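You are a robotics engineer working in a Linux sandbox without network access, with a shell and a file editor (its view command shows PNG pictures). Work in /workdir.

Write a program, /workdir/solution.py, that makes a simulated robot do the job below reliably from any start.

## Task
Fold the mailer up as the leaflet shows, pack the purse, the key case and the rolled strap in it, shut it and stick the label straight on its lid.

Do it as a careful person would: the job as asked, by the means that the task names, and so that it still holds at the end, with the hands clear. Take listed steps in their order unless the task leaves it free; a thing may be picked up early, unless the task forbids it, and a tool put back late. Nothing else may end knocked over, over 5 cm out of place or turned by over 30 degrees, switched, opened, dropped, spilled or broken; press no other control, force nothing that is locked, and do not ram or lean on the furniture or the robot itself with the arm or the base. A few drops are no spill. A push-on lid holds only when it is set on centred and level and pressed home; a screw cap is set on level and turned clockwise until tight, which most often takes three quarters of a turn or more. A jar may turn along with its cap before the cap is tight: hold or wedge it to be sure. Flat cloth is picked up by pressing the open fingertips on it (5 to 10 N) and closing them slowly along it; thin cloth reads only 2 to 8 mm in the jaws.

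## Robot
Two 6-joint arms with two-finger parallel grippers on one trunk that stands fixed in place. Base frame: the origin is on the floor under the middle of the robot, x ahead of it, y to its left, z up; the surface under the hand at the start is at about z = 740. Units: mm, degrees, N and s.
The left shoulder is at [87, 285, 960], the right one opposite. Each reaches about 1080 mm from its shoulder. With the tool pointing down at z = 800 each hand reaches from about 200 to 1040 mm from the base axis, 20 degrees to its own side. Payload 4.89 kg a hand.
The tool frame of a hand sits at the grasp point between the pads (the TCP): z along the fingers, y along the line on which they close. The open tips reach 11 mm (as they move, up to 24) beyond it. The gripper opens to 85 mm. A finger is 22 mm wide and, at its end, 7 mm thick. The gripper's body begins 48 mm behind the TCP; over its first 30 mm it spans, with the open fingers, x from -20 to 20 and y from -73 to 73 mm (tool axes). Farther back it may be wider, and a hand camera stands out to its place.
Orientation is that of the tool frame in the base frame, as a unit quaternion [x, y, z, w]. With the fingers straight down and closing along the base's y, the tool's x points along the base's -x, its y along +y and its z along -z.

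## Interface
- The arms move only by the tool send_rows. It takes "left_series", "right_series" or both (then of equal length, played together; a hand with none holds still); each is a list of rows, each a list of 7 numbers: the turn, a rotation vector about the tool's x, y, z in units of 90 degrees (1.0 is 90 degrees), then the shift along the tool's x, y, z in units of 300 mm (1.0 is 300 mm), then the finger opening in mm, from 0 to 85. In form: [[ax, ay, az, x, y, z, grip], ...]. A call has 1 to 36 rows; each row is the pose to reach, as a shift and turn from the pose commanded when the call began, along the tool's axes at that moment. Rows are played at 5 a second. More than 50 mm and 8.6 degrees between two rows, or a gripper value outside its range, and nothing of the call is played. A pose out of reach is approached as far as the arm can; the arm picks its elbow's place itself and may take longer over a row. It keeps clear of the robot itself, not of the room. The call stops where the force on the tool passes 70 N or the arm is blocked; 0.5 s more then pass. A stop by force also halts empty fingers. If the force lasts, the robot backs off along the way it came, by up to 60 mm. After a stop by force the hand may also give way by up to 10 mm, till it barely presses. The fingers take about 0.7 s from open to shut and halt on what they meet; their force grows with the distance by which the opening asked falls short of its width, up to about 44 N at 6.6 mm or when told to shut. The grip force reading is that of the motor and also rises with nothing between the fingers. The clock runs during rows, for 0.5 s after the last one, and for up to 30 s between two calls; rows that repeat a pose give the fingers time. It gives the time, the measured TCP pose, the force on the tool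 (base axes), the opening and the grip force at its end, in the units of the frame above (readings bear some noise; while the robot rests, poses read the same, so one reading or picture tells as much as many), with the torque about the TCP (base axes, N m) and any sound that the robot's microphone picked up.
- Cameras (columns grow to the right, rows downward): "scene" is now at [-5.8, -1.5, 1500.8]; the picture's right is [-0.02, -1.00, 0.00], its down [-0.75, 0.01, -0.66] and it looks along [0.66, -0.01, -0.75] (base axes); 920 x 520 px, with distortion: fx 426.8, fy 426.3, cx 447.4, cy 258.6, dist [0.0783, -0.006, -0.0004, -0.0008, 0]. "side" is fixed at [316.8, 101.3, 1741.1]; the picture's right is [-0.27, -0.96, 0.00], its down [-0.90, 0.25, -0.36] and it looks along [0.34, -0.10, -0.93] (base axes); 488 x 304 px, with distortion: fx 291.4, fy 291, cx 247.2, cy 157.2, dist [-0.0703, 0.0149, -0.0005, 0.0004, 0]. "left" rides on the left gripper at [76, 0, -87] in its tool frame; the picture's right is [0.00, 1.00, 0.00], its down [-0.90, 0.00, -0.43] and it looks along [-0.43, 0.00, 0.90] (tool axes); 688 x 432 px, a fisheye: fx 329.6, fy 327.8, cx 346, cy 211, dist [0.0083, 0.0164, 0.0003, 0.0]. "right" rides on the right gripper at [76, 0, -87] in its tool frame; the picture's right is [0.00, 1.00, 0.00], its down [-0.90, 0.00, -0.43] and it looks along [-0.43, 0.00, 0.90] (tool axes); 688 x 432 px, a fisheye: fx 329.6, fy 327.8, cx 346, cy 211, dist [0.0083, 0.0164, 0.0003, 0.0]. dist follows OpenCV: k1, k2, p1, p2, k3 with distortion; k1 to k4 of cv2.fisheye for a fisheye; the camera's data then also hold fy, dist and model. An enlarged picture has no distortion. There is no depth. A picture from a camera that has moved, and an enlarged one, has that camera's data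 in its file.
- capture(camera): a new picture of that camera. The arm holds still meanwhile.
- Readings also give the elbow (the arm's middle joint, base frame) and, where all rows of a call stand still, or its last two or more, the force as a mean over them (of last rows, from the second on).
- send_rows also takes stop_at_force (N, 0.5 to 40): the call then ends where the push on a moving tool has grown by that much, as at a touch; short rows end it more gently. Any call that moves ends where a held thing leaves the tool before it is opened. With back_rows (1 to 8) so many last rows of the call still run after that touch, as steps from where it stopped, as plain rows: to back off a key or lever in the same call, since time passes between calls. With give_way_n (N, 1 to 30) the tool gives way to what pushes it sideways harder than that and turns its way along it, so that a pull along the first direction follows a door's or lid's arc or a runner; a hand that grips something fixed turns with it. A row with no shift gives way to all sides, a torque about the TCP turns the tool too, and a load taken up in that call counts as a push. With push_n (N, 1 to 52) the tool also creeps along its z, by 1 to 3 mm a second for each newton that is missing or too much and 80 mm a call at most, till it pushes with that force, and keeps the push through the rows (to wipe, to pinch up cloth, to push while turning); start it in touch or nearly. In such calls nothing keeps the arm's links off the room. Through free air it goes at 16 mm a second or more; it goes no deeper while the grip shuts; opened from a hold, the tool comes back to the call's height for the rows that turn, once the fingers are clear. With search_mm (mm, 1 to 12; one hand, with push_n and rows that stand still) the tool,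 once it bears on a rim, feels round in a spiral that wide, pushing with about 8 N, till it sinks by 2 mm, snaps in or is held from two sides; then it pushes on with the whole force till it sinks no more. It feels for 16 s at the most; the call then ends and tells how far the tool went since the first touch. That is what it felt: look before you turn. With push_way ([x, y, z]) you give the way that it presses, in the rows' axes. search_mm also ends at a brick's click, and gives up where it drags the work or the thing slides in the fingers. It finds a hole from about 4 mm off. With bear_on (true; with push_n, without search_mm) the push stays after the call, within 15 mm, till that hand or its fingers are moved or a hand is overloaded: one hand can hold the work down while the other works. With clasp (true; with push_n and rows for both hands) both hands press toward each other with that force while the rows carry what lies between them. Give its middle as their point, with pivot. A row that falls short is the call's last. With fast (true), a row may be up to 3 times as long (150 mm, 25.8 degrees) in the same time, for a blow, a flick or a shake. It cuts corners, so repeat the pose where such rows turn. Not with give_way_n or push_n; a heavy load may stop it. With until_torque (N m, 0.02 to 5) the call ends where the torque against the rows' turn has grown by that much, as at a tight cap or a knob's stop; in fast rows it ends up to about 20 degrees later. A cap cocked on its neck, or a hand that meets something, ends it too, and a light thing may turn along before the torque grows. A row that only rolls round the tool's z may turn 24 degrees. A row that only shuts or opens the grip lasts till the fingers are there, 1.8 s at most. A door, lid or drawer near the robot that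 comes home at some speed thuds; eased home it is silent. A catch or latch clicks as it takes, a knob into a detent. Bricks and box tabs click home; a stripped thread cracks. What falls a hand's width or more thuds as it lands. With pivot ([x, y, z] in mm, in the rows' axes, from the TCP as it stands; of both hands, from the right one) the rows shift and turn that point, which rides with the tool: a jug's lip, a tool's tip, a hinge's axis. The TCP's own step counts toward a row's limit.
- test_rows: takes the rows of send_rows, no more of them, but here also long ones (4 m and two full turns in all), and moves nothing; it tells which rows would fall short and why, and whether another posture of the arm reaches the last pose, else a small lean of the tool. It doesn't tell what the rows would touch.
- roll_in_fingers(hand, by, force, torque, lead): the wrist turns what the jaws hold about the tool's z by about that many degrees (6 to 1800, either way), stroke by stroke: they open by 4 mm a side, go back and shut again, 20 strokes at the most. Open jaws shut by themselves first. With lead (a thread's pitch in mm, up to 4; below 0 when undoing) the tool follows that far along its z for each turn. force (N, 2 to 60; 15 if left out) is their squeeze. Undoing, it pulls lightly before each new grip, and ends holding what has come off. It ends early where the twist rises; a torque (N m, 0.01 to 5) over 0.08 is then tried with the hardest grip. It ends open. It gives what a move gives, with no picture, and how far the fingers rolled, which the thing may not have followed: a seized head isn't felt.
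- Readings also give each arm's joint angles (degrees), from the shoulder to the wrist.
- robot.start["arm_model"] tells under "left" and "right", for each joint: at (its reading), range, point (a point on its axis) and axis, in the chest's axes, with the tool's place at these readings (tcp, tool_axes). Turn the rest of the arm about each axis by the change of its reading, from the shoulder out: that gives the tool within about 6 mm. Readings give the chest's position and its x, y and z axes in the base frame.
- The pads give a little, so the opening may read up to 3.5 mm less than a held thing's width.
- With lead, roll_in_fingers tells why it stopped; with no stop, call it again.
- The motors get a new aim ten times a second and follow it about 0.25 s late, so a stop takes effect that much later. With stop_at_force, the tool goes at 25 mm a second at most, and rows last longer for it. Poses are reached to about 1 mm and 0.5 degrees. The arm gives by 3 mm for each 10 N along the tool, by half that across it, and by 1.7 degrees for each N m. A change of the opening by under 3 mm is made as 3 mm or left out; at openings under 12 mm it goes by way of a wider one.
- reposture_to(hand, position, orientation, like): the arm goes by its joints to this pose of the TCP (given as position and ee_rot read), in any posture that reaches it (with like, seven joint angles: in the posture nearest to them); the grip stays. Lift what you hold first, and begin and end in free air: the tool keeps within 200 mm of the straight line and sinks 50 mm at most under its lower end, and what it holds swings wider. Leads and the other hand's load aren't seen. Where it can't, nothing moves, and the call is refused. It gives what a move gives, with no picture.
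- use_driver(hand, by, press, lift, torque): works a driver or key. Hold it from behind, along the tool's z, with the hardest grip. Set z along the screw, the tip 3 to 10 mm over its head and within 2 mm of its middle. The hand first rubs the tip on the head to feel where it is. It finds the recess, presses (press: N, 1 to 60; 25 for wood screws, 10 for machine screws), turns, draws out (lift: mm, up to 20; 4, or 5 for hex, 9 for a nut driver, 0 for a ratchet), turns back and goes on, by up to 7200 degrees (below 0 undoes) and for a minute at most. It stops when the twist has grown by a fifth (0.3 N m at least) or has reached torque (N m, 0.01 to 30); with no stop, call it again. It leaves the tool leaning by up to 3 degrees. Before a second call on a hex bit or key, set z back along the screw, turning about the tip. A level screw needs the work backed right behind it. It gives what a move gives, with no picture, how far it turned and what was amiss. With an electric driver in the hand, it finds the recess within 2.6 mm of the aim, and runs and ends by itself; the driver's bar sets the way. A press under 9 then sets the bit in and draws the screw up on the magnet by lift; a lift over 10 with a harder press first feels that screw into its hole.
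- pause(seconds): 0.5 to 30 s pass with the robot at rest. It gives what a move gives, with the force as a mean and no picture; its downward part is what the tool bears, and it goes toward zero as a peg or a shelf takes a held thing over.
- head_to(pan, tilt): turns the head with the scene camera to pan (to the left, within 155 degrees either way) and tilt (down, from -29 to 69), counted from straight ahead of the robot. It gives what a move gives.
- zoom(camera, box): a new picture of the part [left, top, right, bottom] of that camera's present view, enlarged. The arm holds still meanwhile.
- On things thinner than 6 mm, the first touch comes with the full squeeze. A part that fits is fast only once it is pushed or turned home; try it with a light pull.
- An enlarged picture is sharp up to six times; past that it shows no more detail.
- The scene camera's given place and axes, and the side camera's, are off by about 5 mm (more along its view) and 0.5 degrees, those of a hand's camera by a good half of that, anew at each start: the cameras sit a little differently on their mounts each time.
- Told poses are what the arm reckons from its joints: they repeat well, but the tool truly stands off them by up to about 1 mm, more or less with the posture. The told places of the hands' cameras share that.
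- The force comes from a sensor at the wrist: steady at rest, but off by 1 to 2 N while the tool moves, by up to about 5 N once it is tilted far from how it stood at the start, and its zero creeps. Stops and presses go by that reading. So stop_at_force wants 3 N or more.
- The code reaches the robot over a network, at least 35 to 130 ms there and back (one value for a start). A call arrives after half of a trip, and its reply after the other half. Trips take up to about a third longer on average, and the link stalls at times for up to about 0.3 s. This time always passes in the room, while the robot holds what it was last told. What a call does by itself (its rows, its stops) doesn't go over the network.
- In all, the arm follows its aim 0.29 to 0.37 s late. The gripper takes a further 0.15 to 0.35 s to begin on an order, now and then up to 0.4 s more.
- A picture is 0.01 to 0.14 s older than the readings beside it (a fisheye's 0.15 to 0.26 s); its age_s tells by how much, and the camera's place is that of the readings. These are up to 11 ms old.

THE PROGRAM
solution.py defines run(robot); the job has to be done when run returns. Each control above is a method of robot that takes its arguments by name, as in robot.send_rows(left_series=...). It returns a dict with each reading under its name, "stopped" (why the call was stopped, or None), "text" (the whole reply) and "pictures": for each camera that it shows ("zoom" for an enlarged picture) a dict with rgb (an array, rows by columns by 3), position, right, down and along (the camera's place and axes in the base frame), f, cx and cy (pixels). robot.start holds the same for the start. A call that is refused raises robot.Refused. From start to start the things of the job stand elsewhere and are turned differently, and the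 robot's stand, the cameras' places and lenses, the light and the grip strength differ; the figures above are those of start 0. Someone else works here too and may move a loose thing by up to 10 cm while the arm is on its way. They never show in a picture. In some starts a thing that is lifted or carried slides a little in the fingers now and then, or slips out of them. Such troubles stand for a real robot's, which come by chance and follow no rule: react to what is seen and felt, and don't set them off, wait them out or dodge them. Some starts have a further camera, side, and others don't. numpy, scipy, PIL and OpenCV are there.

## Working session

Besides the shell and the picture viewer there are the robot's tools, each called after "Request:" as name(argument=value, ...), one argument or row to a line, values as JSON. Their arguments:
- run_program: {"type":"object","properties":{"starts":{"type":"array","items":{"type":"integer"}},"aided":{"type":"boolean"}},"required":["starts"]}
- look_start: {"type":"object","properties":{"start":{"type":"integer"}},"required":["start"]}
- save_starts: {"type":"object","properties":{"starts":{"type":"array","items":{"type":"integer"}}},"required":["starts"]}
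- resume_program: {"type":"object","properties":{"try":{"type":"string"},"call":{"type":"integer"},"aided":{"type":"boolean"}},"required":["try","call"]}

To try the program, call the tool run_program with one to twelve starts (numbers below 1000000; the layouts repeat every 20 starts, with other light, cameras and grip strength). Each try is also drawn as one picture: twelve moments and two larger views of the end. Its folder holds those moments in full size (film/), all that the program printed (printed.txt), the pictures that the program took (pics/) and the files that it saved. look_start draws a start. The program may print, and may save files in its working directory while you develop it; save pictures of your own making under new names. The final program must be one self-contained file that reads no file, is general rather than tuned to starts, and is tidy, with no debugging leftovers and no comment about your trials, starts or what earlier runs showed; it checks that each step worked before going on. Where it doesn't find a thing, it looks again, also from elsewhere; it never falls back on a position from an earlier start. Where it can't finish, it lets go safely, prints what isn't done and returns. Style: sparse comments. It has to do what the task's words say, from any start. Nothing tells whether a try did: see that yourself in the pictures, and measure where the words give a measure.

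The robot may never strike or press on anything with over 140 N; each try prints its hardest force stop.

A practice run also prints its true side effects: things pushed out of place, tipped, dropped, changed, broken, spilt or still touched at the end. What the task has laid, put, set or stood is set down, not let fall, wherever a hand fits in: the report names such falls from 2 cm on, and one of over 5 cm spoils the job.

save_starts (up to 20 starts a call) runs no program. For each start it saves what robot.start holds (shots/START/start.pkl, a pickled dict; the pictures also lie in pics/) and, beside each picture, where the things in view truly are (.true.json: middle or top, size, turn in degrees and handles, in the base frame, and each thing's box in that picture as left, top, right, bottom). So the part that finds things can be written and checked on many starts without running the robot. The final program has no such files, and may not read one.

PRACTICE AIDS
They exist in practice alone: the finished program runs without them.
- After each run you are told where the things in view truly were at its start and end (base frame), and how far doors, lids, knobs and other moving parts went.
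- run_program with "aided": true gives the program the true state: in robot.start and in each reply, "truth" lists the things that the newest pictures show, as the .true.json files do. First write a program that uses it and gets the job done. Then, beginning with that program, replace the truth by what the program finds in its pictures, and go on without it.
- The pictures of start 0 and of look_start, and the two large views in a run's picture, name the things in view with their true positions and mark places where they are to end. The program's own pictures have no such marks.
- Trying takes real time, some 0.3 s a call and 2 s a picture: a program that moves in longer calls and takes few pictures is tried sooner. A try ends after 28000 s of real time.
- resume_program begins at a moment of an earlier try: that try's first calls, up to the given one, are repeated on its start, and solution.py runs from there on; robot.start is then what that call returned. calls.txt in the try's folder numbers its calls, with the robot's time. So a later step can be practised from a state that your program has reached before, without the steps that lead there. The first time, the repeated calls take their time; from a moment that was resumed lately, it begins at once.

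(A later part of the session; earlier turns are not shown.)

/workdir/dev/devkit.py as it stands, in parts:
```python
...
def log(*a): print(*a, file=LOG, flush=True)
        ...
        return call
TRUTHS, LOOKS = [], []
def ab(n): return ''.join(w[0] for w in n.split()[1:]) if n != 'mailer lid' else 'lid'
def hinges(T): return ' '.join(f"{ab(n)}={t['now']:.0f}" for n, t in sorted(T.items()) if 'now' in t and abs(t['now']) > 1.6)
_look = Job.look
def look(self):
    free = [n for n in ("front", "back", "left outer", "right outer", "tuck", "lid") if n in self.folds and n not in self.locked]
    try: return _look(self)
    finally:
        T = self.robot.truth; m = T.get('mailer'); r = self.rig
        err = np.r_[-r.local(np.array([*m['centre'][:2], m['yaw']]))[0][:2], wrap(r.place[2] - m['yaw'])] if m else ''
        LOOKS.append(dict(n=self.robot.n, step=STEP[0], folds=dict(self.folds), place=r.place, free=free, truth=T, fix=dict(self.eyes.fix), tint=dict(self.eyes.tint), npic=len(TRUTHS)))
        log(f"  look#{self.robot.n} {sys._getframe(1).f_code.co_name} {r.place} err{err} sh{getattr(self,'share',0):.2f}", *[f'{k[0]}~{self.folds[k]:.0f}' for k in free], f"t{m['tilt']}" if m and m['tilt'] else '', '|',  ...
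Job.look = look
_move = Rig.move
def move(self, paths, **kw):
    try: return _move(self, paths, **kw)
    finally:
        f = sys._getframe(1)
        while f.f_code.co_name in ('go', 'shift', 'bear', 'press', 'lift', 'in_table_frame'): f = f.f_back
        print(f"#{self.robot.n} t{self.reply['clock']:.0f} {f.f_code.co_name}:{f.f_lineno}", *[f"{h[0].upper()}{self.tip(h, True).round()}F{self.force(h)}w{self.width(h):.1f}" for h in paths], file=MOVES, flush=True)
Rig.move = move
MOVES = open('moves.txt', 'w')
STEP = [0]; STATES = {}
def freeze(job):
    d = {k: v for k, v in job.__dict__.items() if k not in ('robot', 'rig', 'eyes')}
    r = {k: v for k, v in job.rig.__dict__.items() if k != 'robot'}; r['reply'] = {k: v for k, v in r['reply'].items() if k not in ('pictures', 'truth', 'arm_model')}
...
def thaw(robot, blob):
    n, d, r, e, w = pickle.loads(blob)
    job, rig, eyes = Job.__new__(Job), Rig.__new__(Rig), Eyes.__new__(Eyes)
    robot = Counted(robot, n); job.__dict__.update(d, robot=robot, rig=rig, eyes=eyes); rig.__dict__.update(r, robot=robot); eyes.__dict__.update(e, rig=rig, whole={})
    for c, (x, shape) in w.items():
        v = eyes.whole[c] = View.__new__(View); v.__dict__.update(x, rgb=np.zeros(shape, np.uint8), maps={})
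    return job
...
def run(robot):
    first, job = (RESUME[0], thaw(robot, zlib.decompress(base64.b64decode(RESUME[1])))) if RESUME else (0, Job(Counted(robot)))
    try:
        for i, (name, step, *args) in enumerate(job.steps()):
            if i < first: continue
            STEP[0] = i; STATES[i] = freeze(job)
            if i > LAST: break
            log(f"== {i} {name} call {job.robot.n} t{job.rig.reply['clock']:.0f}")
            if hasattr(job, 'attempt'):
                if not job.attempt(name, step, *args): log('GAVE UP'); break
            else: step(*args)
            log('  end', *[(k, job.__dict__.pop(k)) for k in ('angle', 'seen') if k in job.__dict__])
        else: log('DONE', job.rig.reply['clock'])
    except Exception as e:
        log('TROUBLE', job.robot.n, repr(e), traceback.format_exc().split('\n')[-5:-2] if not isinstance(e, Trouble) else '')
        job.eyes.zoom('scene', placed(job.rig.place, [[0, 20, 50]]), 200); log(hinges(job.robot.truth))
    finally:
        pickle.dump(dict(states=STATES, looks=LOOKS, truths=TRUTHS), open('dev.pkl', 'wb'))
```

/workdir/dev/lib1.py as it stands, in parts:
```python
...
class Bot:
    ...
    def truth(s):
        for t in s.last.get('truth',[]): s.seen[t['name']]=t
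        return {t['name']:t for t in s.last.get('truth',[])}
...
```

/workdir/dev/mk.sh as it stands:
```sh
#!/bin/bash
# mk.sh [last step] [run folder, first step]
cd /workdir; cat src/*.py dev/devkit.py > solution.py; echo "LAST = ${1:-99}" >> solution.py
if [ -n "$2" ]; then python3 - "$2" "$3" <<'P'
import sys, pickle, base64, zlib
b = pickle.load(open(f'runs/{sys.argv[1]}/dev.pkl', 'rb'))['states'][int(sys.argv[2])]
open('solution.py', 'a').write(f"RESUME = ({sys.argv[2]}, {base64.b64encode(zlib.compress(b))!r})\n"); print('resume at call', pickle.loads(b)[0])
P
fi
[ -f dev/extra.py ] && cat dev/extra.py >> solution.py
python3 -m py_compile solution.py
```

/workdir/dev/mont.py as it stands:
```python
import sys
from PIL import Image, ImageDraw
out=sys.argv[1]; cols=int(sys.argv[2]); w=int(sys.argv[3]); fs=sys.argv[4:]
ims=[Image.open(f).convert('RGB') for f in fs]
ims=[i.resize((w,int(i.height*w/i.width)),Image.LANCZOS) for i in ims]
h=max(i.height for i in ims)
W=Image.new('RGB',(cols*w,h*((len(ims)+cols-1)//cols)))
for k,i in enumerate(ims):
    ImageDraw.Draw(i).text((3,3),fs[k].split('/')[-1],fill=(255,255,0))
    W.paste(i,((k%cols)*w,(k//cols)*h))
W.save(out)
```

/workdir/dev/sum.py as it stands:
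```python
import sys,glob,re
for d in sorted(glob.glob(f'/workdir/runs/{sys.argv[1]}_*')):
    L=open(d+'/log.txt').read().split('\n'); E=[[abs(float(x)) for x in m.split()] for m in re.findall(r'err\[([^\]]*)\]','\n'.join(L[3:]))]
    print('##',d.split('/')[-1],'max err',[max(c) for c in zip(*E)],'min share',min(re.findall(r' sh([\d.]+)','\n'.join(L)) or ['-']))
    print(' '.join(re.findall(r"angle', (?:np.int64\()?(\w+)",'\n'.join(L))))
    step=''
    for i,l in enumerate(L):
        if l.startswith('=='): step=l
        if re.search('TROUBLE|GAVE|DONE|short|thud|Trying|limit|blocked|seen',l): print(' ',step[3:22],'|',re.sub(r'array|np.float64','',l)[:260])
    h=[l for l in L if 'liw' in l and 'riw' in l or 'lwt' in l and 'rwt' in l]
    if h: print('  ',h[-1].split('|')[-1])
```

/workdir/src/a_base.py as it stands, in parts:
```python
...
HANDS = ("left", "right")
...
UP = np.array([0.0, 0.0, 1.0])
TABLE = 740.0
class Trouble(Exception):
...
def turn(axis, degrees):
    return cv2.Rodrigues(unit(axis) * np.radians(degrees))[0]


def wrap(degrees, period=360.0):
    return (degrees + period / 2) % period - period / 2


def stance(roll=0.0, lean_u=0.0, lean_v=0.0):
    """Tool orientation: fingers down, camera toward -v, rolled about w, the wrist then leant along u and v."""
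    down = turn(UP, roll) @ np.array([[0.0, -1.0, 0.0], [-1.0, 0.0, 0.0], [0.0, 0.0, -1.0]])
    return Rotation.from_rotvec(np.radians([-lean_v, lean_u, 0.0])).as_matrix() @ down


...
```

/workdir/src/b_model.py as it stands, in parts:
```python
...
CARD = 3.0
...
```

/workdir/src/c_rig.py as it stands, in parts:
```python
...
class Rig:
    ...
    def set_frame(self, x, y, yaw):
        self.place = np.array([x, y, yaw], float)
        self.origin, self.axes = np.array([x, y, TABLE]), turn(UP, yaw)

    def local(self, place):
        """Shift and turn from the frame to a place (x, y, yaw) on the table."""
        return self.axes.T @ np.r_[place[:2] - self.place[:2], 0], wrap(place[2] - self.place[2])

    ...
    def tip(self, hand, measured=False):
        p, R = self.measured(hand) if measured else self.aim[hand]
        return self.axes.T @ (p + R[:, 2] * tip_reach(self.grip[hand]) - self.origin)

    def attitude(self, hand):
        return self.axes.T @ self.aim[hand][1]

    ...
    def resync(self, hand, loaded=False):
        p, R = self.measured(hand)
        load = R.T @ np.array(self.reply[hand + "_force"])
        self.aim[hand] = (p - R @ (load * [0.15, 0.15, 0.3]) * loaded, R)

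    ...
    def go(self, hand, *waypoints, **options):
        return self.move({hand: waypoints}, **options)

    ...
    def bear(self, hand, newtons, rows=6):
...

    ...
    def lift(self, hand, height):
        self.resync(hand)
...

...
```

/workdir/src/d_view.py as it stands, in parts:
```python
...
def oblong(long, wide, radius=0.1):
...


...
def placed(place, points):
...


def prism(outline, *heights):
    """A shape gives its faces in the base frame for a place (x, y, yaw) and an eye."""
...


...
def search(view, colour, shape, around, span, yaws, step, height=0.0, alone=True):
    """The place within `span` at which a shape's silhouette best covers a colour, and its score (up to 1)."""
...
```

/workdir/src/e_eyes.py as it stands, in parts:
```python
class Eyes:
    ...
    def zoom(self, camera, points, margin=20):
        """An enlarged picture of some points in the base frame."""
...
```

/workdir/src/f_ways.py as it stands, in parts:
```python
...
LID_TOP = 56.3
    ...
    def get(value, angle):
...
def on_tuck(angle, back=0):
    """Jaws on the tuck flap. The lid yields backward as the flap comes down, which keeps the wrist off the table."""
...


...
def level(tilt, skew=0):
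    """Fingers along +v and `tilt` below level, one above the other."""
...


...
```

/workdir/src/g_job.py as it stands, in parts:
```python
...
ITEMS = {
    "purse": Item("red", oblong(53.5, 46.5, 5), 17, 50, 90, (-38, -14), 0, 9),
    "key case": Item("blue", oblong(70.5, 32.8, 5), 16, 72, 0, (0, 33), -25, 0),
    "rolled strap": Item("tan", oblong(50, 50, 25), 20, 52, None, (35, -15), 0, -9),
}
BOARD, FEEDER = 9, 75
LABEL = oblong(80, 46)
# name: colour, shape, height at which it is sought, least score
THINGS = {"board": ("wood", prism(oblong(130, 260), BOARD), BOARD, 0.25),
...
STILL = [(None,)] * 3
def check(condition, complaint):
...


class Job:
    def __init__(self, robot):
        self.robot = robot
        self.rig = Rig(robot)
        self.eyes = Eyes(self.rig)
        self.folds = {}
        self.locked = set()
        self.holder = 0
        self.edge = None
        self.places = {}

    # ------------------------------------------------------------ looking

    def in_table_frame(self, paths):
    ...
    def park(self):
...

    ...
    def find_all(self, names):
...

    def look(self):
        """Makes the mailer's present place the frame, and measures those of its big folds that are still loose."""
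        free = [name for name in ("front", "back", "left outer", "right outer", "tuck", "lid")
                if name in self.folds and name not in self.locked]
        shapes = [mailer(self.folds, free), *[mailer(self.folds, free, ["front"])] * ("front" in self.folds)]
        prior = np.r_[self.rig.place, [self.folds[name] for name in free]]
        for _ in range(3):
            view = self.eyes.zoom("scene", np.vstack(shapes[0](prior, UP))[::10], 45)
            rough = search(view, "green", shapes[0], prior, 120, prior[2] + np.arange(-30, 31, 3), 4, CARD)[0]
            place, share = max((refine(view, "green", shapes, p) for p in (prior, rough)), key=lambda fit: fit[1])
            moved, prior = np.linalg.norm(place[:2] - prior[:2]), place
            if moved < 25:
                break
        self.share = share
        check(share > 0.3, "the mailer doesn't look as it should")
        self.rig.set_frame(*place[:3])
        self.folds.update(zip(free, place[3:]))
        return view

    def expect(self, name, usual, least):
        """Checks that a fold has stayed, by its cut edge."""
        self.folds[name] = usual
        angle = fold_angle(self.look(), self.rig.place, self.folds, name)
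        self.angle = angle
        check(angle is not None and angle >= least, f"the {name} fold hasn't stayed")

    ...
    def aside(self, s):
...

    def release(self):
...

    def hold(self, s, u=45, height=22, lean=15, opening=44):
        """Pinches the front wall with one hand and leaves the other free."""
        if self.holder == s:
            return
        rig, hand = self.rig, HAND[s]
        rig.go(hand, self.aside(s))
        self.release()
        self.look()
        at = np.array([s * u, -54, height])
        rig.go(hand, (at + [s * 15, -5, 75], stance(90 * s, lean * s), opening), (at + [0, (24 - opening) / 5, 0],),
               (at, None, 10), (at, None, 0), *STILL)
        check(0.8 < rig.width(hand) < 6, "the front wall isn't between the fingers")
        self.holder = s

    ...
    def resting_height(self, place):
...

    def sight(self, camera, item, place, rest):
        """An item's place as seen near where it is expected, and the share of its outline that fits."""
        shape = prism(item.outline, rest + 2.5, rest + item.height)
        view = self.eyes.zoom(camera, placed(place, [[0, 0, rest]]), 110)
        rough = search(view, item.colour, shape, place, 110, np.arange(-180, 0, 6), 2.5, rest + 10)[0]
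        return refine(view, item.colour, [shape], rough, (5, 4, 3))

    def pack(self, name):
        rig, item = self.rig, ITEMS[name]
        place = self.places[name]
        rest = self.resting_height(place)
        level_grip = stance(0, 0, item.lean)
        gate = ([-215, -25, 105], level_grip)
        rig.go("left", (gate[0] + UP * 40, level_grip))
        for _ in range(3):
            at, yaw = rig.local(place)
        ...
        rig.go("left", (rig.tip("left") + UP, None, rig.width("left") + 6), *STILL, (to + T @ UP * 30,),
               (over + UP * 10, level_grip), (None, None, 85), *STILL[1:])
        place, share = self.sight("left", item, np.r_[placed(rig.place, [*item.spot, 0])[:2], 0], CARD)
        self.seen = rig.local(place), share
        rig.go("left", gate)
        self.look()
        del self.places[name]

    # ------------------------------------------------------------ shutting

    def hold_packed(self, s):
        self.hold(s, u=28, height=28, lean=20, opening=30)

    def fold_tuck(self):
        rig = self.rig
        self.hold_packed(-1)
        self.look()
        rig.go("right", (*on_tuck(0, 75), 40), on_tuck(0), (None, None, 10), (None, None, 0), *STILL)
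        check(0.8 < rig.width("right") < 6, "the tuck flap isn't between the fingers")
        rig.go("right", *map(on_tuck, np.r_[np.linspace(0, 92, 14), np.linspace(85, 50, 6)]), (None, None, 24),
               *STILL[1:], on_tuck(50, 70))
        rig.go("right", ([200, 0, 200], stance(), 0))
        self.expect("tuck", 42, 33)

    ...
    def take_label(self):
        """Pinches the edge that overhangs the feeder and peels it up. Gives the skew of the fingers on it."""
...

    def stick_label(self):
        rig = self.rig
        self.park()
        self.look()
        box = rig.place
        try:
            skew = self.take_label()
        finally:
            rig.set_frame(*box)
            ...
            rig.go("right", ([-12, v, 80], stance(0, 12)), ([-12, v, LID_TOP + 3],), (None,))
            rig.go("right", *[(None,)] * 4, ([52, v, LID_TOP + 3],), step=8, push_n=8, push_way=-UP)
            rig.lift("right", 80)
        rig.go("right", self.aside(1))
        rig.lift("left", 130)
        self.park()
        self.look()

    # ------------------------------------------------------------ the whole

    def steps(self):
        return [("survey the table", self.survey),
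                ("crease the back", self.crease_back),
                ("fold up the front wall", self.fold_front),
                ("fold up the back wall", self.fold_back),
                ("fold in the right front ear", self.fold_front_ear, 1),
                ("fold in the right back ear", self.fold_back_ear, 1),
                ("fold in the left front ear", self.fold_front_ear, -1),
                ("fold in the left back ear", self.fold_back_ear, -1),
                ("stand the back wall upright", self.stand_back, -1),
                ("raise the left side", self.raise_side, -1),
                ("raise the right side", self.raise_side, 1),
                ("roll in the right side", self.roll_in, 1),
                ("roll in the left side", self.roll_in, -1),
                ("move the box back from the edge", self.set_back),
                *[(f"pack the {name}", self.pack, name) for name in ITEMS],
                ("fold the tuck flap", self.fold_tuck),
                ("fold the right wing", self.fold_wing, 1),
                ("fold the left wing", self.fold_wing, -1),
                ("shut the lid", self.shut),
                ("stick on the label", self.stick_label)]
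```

View /workdir/pics/m.png

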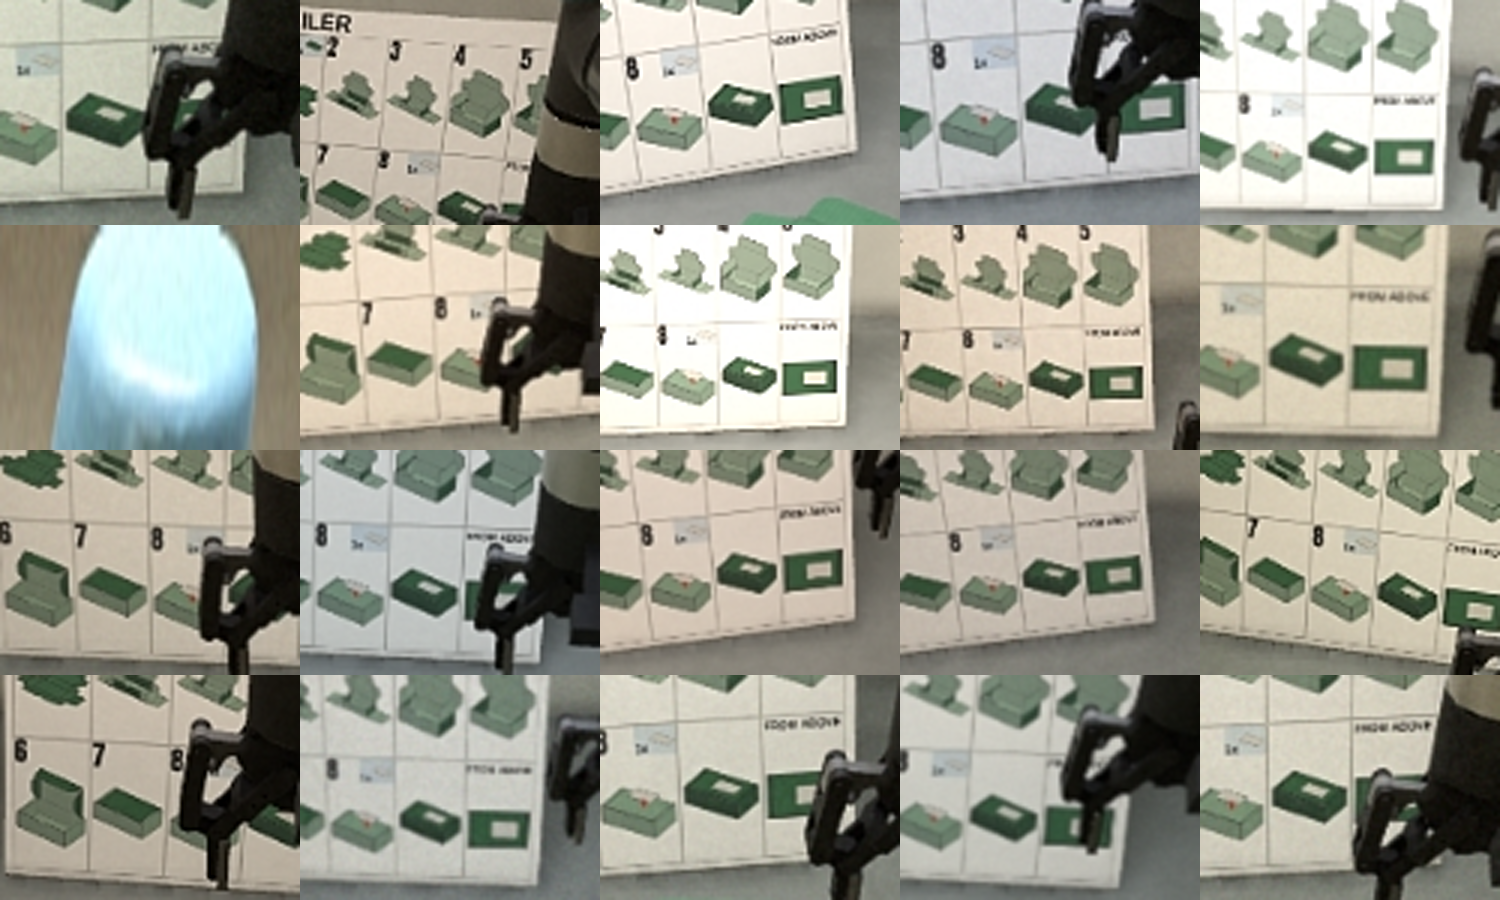

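```bash
cd /workdir && fs=""; for k in 8 1 12 16; do fs="$fs $(ls runs/061_start$k/pics/*.png | tail -3 | tr '\n' ' ')"; done; python3 dev/mont.py pics/m.png 3 520 $fs && echo $fs; grep -n "take_label\|stick_label" runs/061_start8/moves.txt | cut -c1-160
```

```text
runs/061_start8/pics/244_zoom.png runs/061_start8/pics/252_zoom.png runs/061_start8/pics/283_zoom.png runs/061_start1/pics/261_zoom.png runs/061_start1/pics/269_zoom.png runs/061_start1/pics/301_zoom.png runs/061_start12/pics/249_zoom.png runs/061_start12/pics/260_zoom.png runs/061_start12/pics/291_zoom.png runs/061_start16/pics/253_zoom.png runs/061_start16/pics/261_zoom.png runs/061_start16/pics/292_zoom.png
132:#208 t522 take_label:1132 R[  2. -22. 155.]F[ 1.9  0.5 -2.9]w30.5
133:#210 t524 take_label:1141 R[  1. -11.  67.]F[ 3.   0.6 -3.4]w30.5
134:#211 t527 take_label:1142 R[ 1. -7. 85.]F[ 2.9  0.6 -4.1]w9.2
135:#212 t528 take_label:1143 R[ 2. -7. 88.]F[ 2.5  0.6 -3.5]w0.3
136:#213 t530 take_label:1144 R[  2. -12. 127.]F[ 3.2  1.1 -3.6]w0.3
137:#214 t534 stick_label:1159 R[21. -3. 82.]F[ 2.6  0.6 -3.7]w0.3 L[ 20.  48. 104.]F[-0.  -0.1 -0.7]w44.0
138:#216 t537 stick_label:1162 R[20. -6. 64.]F[ 2.5  0.1 -3.7]w0.3
139:#217 t538 stick_label:1163 L[19. 13. 63.]F[ 0.4 -0.6  1.9]w44.0
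140:#218 t540 stick_label:1164 L[20. 13. 63.]F[-0.1 -2.   9.3]w44.5
141:#219 t542 stick_label:1165 R[21. -8. 68.]F[ 2.4  0.3 -4. ]w10.1
142:#220 t544 stick_label:1166 R[ 20. -31.  71.]F[ 2.2  0.7 -4.5]w10.1
143:#221 t547 stick_label:1167 R[171. -41. 148.]F[-0.1  0.3 -1.1]w0.0
144:#222 t548 stick_label:1168 L[19. 13. 71.]F[ 0.4 -0.1 -0.7]w44.0
145:#223 t550 stick_label:1170 L[20.  1. 59.]F[ 0.3 -0.3 -0.1]w44.0
146:#224 t552 stick_label:1171 L[21.  1. 56.]F[-1.5 -2.8 10.8]w44.8
147:#225 t554 stick_label:1172 L[21.  2. 71.]F[ 0.7 -0.1 -0.7]w44.0
148:#226 t555 stick_label:1170 L[ 20. -13.  59.]F[0.7 0.3 0.2]w44.0
149:#227 t556 stick_label:1171 L[ 20. -13.  55.]F[-1.5 -3.7 10.6]w44.8
150:#228 t558 stick_label:1172 L[ 20. -13.  71.]F[ 0.1 -0.  -0.4]w44.0
151:#229 t561 stick_label:1173 L[-90.   0.  65.]F[ 0.8 -1.1  0.2]w0.0
152:#230 t563 stick_label:1174 L[-90.   0.  58.]F[-0.4 -4.5 16.9]w0.0
153:#231 t567 stick_label:1176 R[-12.  17.  58.]F[-0.3 -0.3  0.1]w0.0
154:#232 t570 stick_label:1177 R[50. 17. 58.]F[-5.3 -0.9  7.7]w0.0
155:#233 t571 stick_label:1178 R[53. 17. 75.]F[-0.2  0.2 -1.4]w0.0
156:#234 t573 stick_label:1176 R[-12.   2.  60.]F[ 0.3  0.2 -1.1]w0.0
157:#235 t576 stick_label:1177 R[50.  3. 57.]F[-5.8 -0.3  7.2]w0.0
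158:#236 t578 stick_label:1178 R[52.  2. 75.]F[ 0.1  0.1 -2.1]w0.0
159:#237 t579 stick_label:1176 R[-12. -13.  60.]F[ 0.2  0.1 -1.8]w0.0
160:#238 t582 stick_label:1177 R[ 50. -12.  56.]F[-4.4 -0.1  6.4]w0.0
161:#239 t584 stick_label:1178 R[ 52. -13.  75.]F[ 0.2  0.7 -1.7]w0.0
162:#240 t585 stick_label:1179 R[200. -80. 130.]F[ 0.6  0.4 -1.4]w0.0
163:#241 t587 stick_label:1180 L[-89.   0. 122.]F[ 0.6 -1.  -0.4]w0.0
```

View /workdir/pics/m.png

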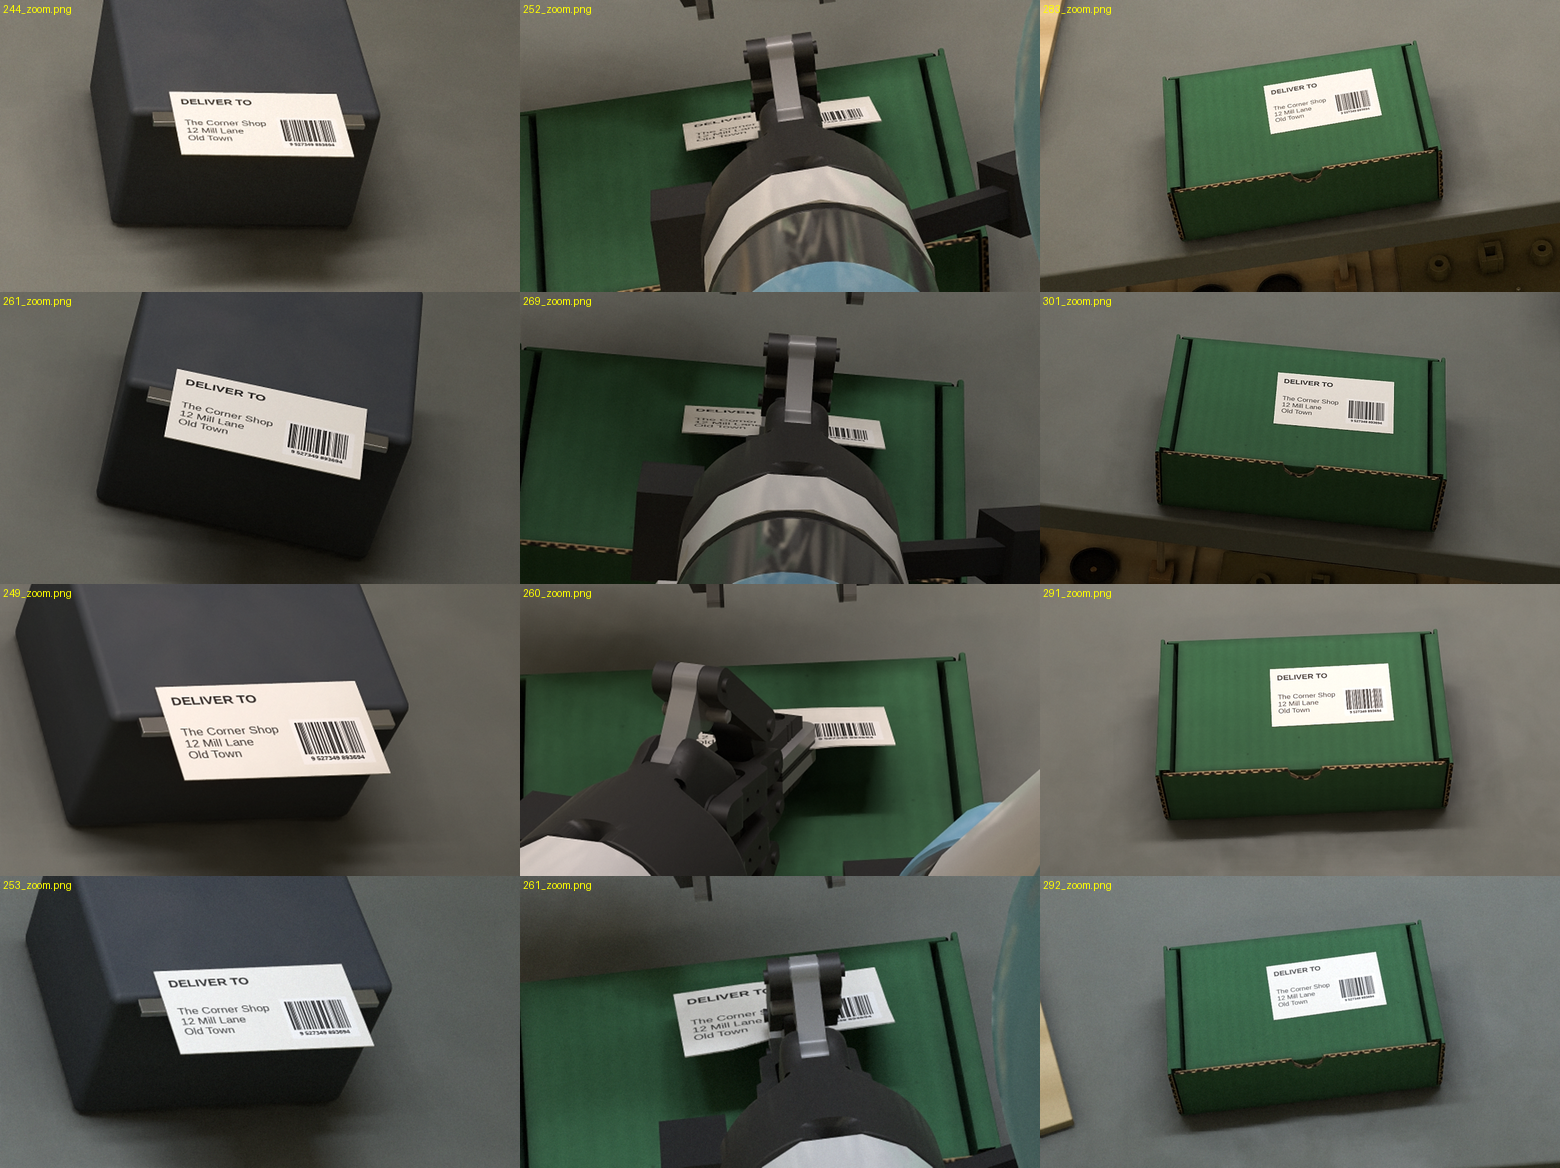

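```bash
cd /workdir && cp -r src dev/src_061 && python3 - <<'E'
import re
p='src/g_job.py'; s=open(p).read()

a=s.index('    def pack(self, name):'); b=s.index('    # ------------------------------------------------------------ shutting')
s=s[:a]+'''    def lies_packed(self, item, place):
        """Inside, and clear of the ways of the tuck flap and the wings."""
        shift, yaw = self.rig.local(place)
        u, v, _ = (np.c_[item.outline, 0 * item.outline[:, 0]] @ turn(UP, yaw).T + shift).T
        return np.abs(u).max() < 76 and v.min() > -47 and v.max() < 58

    def grasp(self, name):
        """Takes an item with the left hand. Gives the height of the fingertips over its underside."""
        rig, item, place = self.rig, ITEMS[name], self.places[name]
        depth = 6 - 0.04 * item.lean

        def pose(rise):
            shift, yaw = rig.local(place)
            spin = 0 if item.turn is None else wrap(yaw + item.turn, 180)
            return shift + UP * (self.resting_height(place) + depth + rise), turn(UP, spin) @ stance(0, 0, item.lean)

        for _ in range(3):
            rig.go("left", (*pose(85), min(85, item.width + 24)), *STILL[1:])
            before, (place, share) = place, self.sight(item, place, self.resting_height(place))
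            check(share > 0.4, f"the {name} isn't where it was")
            if np.linalg.norm(place[:2] - before[:2]) < 12:
                break
        rig.go("left", pose(55), pose(25))
        check(not rig.go("left", pose(0), stop_at_force=8), f"the fingers came down on the {name}")
        rig.go("left", (None, None, item.width - 9), *STILL)
        check(abs(rig.width("left") - item.width + 2) < 6, f"the {name} isn't between the fingers")
        return depth

    def bring(self, name, *waypoints):
        slipped = self.rig.go("left", *waypoints, carrying=True)
        check(not slipped and self.rig.width("left") > ITEMS[name].width - 8, f"the {name} slipped from the fingers")

    def pack(self, name):
        rig, item = self.rig, ITEMS[name]
        if self.lies_packed(item, self.places[name]):
            del self.places[name]
            return
        R = stance(0, 0, item.lean)
        gate = np.array([-215, -25, 90])
        rig.go("left", (gate + UP * 55, R))
        depth = self.grasp(name)
        self.bring(name, (rig.tip("left") + UP * 30,), ([*rig.tip("left")[:2], 90],), (gate, R), *STILL[1:])
        held, share = self.sight(item, np.r_[placed(rig.place, gate)[:2], 0], gate[2] - depth, 30)
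        slide = (rig.local(held)[0] - gate) * [0, share > 0.3, 0]
        # Tilting about the outer edge sets that edge down first and keeps the hand off the side wall.
        T = turn([0, 1, 0], item.tilt)
        edge = np.array([item.spot[0] + np.sign(item.tilt) * (item.width / 2 - 4), item.spot[1], CARD])
        to = edge + T @ ([*item.spot, depth + CARD] - edge) - slide
        over = np.array([to[0] * 0.7, min(to[1], -10), 90])
        self.bring(name, (over, T @ R), (to + [-to[0] * 0.15, 0, 40],))
        rig.go("left", (to + UP * 6,), (to - UP * 4,), stop_at_force=4, carrying=True)
        rig.go("left", (rig.tip("left") + UP, None, rig.width("left") + 6), *STILL, (to + T @ UP * 30,),
               (over + UP * 20, R), (None, None, 85), *STILL[1:])
        place, share = self.sight(item, np.r_[placed(rig.place, [*item.spot, 0])[:2], 0], CARD)
        rig.go("left", (gate + UP * 15,))
        self.look()
        check(share > 0.25 and self.lies_packed(item, place), f"the {name} doesn't lie in the box")
        del self.places[name]

'''+s[b:]
s=s.replace('''    def sight(self, camera, item, place, rest):
        """An item's place as seen near where it is expected, and the share of its outline that fits."""
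        shape = prism(item.outline, rest + 2.5, rest + item.height)
        view = self.eyes.zoom(camera, placed(place, [[0, 0, rest]]), 110)
        rough = search(view, item.colour, shape, place, 110, np.arange(-180, 0, 6), 2.5, rest + 10)[0]
''','''    def sight(self, item, place, rest, span=110):
        """An item's place as the left hand sees it near where it is expected, and the share of it that fits."""
        shape = prism(item.outline, rest + 2.5, rest + item.height)
        view = self.eyes.zoom("left", placed(place, [[0, 0, rest]]), max(span, 60))
        rough = search(view, item.colour, shape, place, span, np.arange(-180, 0, 6), 2.5, rest + 10)[0]
''')

s=s.replace('''        self.folds["tuck"]''','''        self.folds["tuck"]''')
s=s.replace('''        rig.go("right", (*on_tuck(0, 75), 40), on_tuck(0), (None, None, 10), (None, None, 0), *STILL)
''','''        now = self.folds.get("tuck", 0)
        rig.go("right", (*on_tuck(now, 75), 40), on_tuck(now), (None, None, 10), (None, None, 0), *STILL)
''').replace('np.r_[np.linspace(0, 92, 14),','np.r_[np.linspace(now, 92, 14),')

a=s.index('    def stick_label(self):'); b=s.index('    # ------------------------------------------------------------ the whole')
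s=s[:a]+'''    def sight_label(self, camera, shape, height):
        """The label's shift and turn from its spot on the lid."""
        rig = self.rig
        spot = np.r_[placed(rig.place, LABEL_SPOT)[:2], rig.place[2]]
        view = self.eyes.zoom(camera, placed(spot, [[0, 0, height]]), 70)
        rough = search(view, "white", shape, spot, 30, spot[2] + np.arange(-30, 31, 3), 1.5, height)[0]
        place, share = refine(view, "white", [shape], rough, (5, 3, 2))
        shift, spin = rig.local(place)
        return shift - LABEL_SPOT, spin, share

    def lay_label(self):
        """Its glue clings to the lower finger, so the left hand holds the far part down while the right lets go."""
        rig = self.rig
        self.park()
        self.look()
        box = rig.place
        if self.skew is None:
            try:
                self.skew = self.take_label()
            finally:
                rig.set_frame(*box)
        far, slope = LABEL_SPOT + [0, 23, LID_TOP], turn([1, 0, 0], -30)
        touch, hold = far + slope @ [0, -33, 0], far + [0, -12, 3]
        rig.move({"right": [(touch + UP * 60, level(30, self.skew)), (touch + UP * 12,), *STILL[1:]],
                  "left": [([-100, 80, 150], stance(0, 0, 30), 44), (hold + [0, 35, 45],)]})
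        rim = (np.c_[LABEL, 0 * LABEL[:, 0]] - [0, 23, 0]) @ slope.T + [0, 23, LID_TOP + 12]
        for _ in range(3):
            shift, spin, share = self.sight_label("left", lambda place, eye: [placed(place, rim)], LID_TOP + 23)
            if share < 0.25:
                self.skew = None
                raise Trouble("the label isn't in the fingers")
            Q = turn(UP, -spin)
            touch = LABEL_SPOT + Q @ (touch - LABEL_SPOT - shift)
            rig.go("right", (touch + UP * 12, Q @ rig.attitude("right")), *STILL[1:])
            if abs(spin) < 1 and np.linalg.norm(shift) < 2:
                break
        low = touch + [0, -2, -7]
        rig.go("right", (touch,), (low,), (None,), step=2)
        rig.go("left", (hold + UP * 14,), (hold + UP * 3,), (None,))
        rig.bear("left", 10)
        rig.go("right", (low + [0, -2.5, 4.3], None, 10), *STILL)
        rig.shift("right", [0, -24, 3], step=3)
        rig.go("right", ([30, -40, 110],), ([170, -40, 150], stance(90, 10), 0))
        rig.lift("left", 75)
        self.places = {}

    def smooth_label(self):
        rig, u = self.rig, LABEL_SPOT[0]
        for v in (0, -15):
            rig.go("left", ([u, v, 75], stance(), 44), ([u, v, LID_TOP + 3],), (None,))
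            rig.bear("left", 10, 4)
            rig.lift("left", 75)
        rig.go("left", ([-90, 0, 90], stance(-90, -20), 0), ([-90, 0, 65],), (None,))
        rig.bear("left", 18)
        for v in (15, 0, -15):
            rig.go("right", ([u - 32, v, 80], stance(0, 12)), ([u - 32, v, LID_TOP + 3],), (None,))
            rig.go("right", *[(None,)] * 4, ([u + 32, v, LID_TOP + 3],), step=8, push_n=8, push_way=-UP)
            rig.lift("right", 80)
        rig.go("right", self.aside(1))
        rig.lift("left", 130)
        self.park()
        self.look()
        shift, spin, share = self.sight_label("scene", prism(LABEL, LID_TOP), LID_TOP)
        check(share > 0.7 and abs(spin) < 5 and np.linalg.norm(shift) < 15, "the label isn't flat and straight")

'''+s[b:]
s=s.replace('''                ("stick on the label", self.stick_label)]''','''                ("lay the label on the lid", self.lay_label),
                ("rub the label down", self.smooth_label)]

    def withdraw(self):
        """Sets down or lets go of what the hands hold, and takes them clear."""
        rig, self.holder = self.rig, 0
        for hand in HANDS:
            rig.resync(hand)
            width = rig.width(hand)
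            if width > rig.grip[hand] + 3 and width > 15:
                rig.go(hand, ([*rig.tip(hand)[:2], 4],), stop_at_force=4, carrying=True)
            if width > rig.grip[hand] + 0.8:
                rig.go(hand, (None, None, min(85, max(24, width + 8))), *STILL)
        rig.move({h: [(rig.tip(h) - rig.attitude(h)[:, 2] * 70,)] for h in HANDS})
        self.park()

    def attempt(self, name, step, *args):
        """Tries a step up to three times, finding everything anew after each failure."""
        for again in range(3):
            try:
                if again and self.edge:
                    self.find_all(self.places)
                step(*args)
                return True
            except (Trouble, self.robot.Refused) as trouble:
                print(f"Trying to {name}: {trouble}")
            try:
                self.withdraw()
            except (Trouble, self.robot.Refused) as trouble:
                print(f"Taking the hands clear: {trouble}")
        return False


def run(robot):
    job = Job(robot)
    steps = job.steps()
    for n, step in enumerate(steps):
        if not job.attempt(*step):
            print("Not done:", ", ".join(name for name, *_ in steps[n:]))
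            return
    print("The mailer is folded, packed, shut and labelled.")''')
s=s.replace("LABEL = oblong(80, 46)\n","LABEL, LABEL_SPOT = oblong(80, 46), np.array([20.0, 0, 0])\n")
s=s.replace("        self.places = {}\n\n    # ---","        self.places = {}\n        self.skew = None\n\n    # ---",1)
s=s.replace("        self.share = share\n","").replace("        self.angle = angle\n","")
s=s.replace('''        self.release()
        self.find_all(self.places)
''','''        self.release()
        self.find_all(self.places)
''')
open(p,'w').write(s)

p='dev/devkit.py'; s=open(p).read()
s=s.replace("TRUTHS, LOOKS = [], []","""TRUTHS, LOOKS = [], []
SHARE = [0]
_refine = refine
def refine(*a, **k):
    out = _refine(*a, **k); SHARE[0] = max(SHARE[0], out[1]); return out
_fold_angle = fold_angle
def fold_angle(*a):
    out = _fold_angle(*a); log('  angle', a[-1], out); return out
def true_local(job, name):
    t = job.robot.truth.get(name)
    if not t: return None
    sh, yaw = job.rig.local(np.array([*t['centre'][:2], t['yaw']])); return np.r_[sh[:2], t['centre'][2] - TABLE, yaw, t.get('tilt', 0)]
_sight = Job.sight
def sight(self, item, place, rest, *a):
    out = _sight(self, item, place, rest, *a); name = [k for k, v in ITEMS.items() if v is item][0]; sh, yaw = self.rig.local(out[0])
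    log(f'  sight#{self.robot.n} {name} rest{rest:.0f}', np.r_[sh[:2], yaw], f'sh{out[1]:.2f} true', true_local(self, name), 'from', self.rig.local(place)[0][:2]); return out
Job.sight = sight
_sl = Job.sight_label
def sight_label(self, *a):
    out = _sl(self, *a); log(f'  label#{self.robot.n} {a[0]}', out[0][:2], f'{out[1]:.1f} sh{out[2]:.2f} true', true_local(self, 'label')); return out
Job.sight_label = sight_label
_print = print
def print(*a, **k):
    if 'file' not in k: log(*a)
    _print(*a, **k)""")
s=s.replace("    try: return _look(self)","    SHARE[0] = 0\n    try: return _look(self)").replace("getattr(self,'share',0)","SHARE[0]")
s=s.replace("""            log('  end', *[(k, job.__dict__.pop(k)) for k in ('angle', 'seen') if k in job.__dict__])\n""","")
s=s.replace("""            if hasattr(job, 'attempt'):
                if not job.attempt(name, step, *args): log('GAVE UP'); break
            else: step(*args)
""","""            if not job.attempt(name, step, *args): log('GAVE UP'); break
""")
open(p,'w').write(s)
open('dev/sum.py','w').write('''import sys,glob,re
for d in sorted(glob.glob(f'/workdir/runs/{sys.argv[1]}_*')):
    T=open(d+'/log.txt').read(); L=T.split('\\n'); E=[[abs(float(x)) for x in m.split()] for m in re.findall(r'err\\[([^\\]]*)\\]','\\n'.join(L[3:]))]
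    print('##',d.split('/')[-1],'err',[max(c) for c in zip(*E)],'share',min(re.findall(r'look.* sh([\\d.]+)',T) or ['-']),'|',' '.join(re.findall(r"angle .* (\\w+)",T)))
    step=''
    for i,l in enumerate(L):
        if l.startswith('=='): step=l
        if re.search('TROUBLE|GAVE|DONE|thud|Trying|Taking|limit|blocked'+('|'+sys.argv[2] if len(sys.argv)>2 else ''),l): print(' ',step[3:5],re.sub(r' +',' ',l)[:200])
''')
E
dev/mk.sh 99 061_start8 14; grep -n "self.skew = None" src/g_job.py
```

```text
resume at call 135
36:        self.skew = None
487:                self.skew = None
```

```bash
cd /workdir && sed -i "s/    robot = Counted(robot, n); job.__dict__.update(d,/    robot = Counted(robot, n); job.skew = None; job.__dict__.update(d,/" dev/devkit.py && dev/mk.sh 99 061_start8 14; wc -l runs/061_start8/calls.txt; sed -n '1,12p;130,175p' runs/061_start8/calls.txt | cut -c1-110
```

```text
resume at call 135
244 runs/061_start8/calls.txt
1 1.6 s send_rows
2 3.5 s send_rows
3 3.6 s capture
4 4.5 s send_rows
5 5.5 s send_rows
6 5.5 s capture
7 6.4 s zoom
8 7.2 s zoom
9 10.7 s send_rows
10 10.8 s zoom
11 16.6 s send_rows
12 16.6 s zoom
130 337.2 s zoom
131 338.0 s capture
132 338.3 s capture
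133 338.5 s capture
134 338.6 s capture
135 338.9 s capture
136 341.2 s send_rows
137 344.5 s send_rows
138 344.6 s zoom
139 350.0 s send_rows
140 351.7 s send_rows
141 353.9 s send_rows
142 358.8 s send_rows
143 361.1 s send_rows
144 363.8 s send_rows
145 363.9 s zoom
146 365.7 s send_rows
147 365.8 s zoom
148 368.0 s send_rows
149 370.1 s send_rows
150 370.2 s zoom
151 371.4 s send_rows
152 373.1 s send_rows
153 375.3 s send_rows
154 379.0 s send_rows
155 381.3 s send_rows
156 384.1 s send_rows
157 384.1 s zoom
158 385.9 s send_rows
159 386.0 s zoom
160 388.4 s send_rows
161 390.9 s send_rows
162 391.0 s zoom
163 392.3 s send_rows
164 394.0 s send_rows
165 396.3 s send_rows
166 400.6 s send_rows
167 402.9 s send_rows
168 405.6 s send_rows
169 405.7 s zoom
170 407.7 s send_rows
171 407.8 s zoom
172 410.3 s send_rows
173 410.4 s zoom
174 416.7 s send_rows
175 416.9 s zoom
```

```bash
cd /workdir && dev/mk.sh
```

```text
(no output)
```

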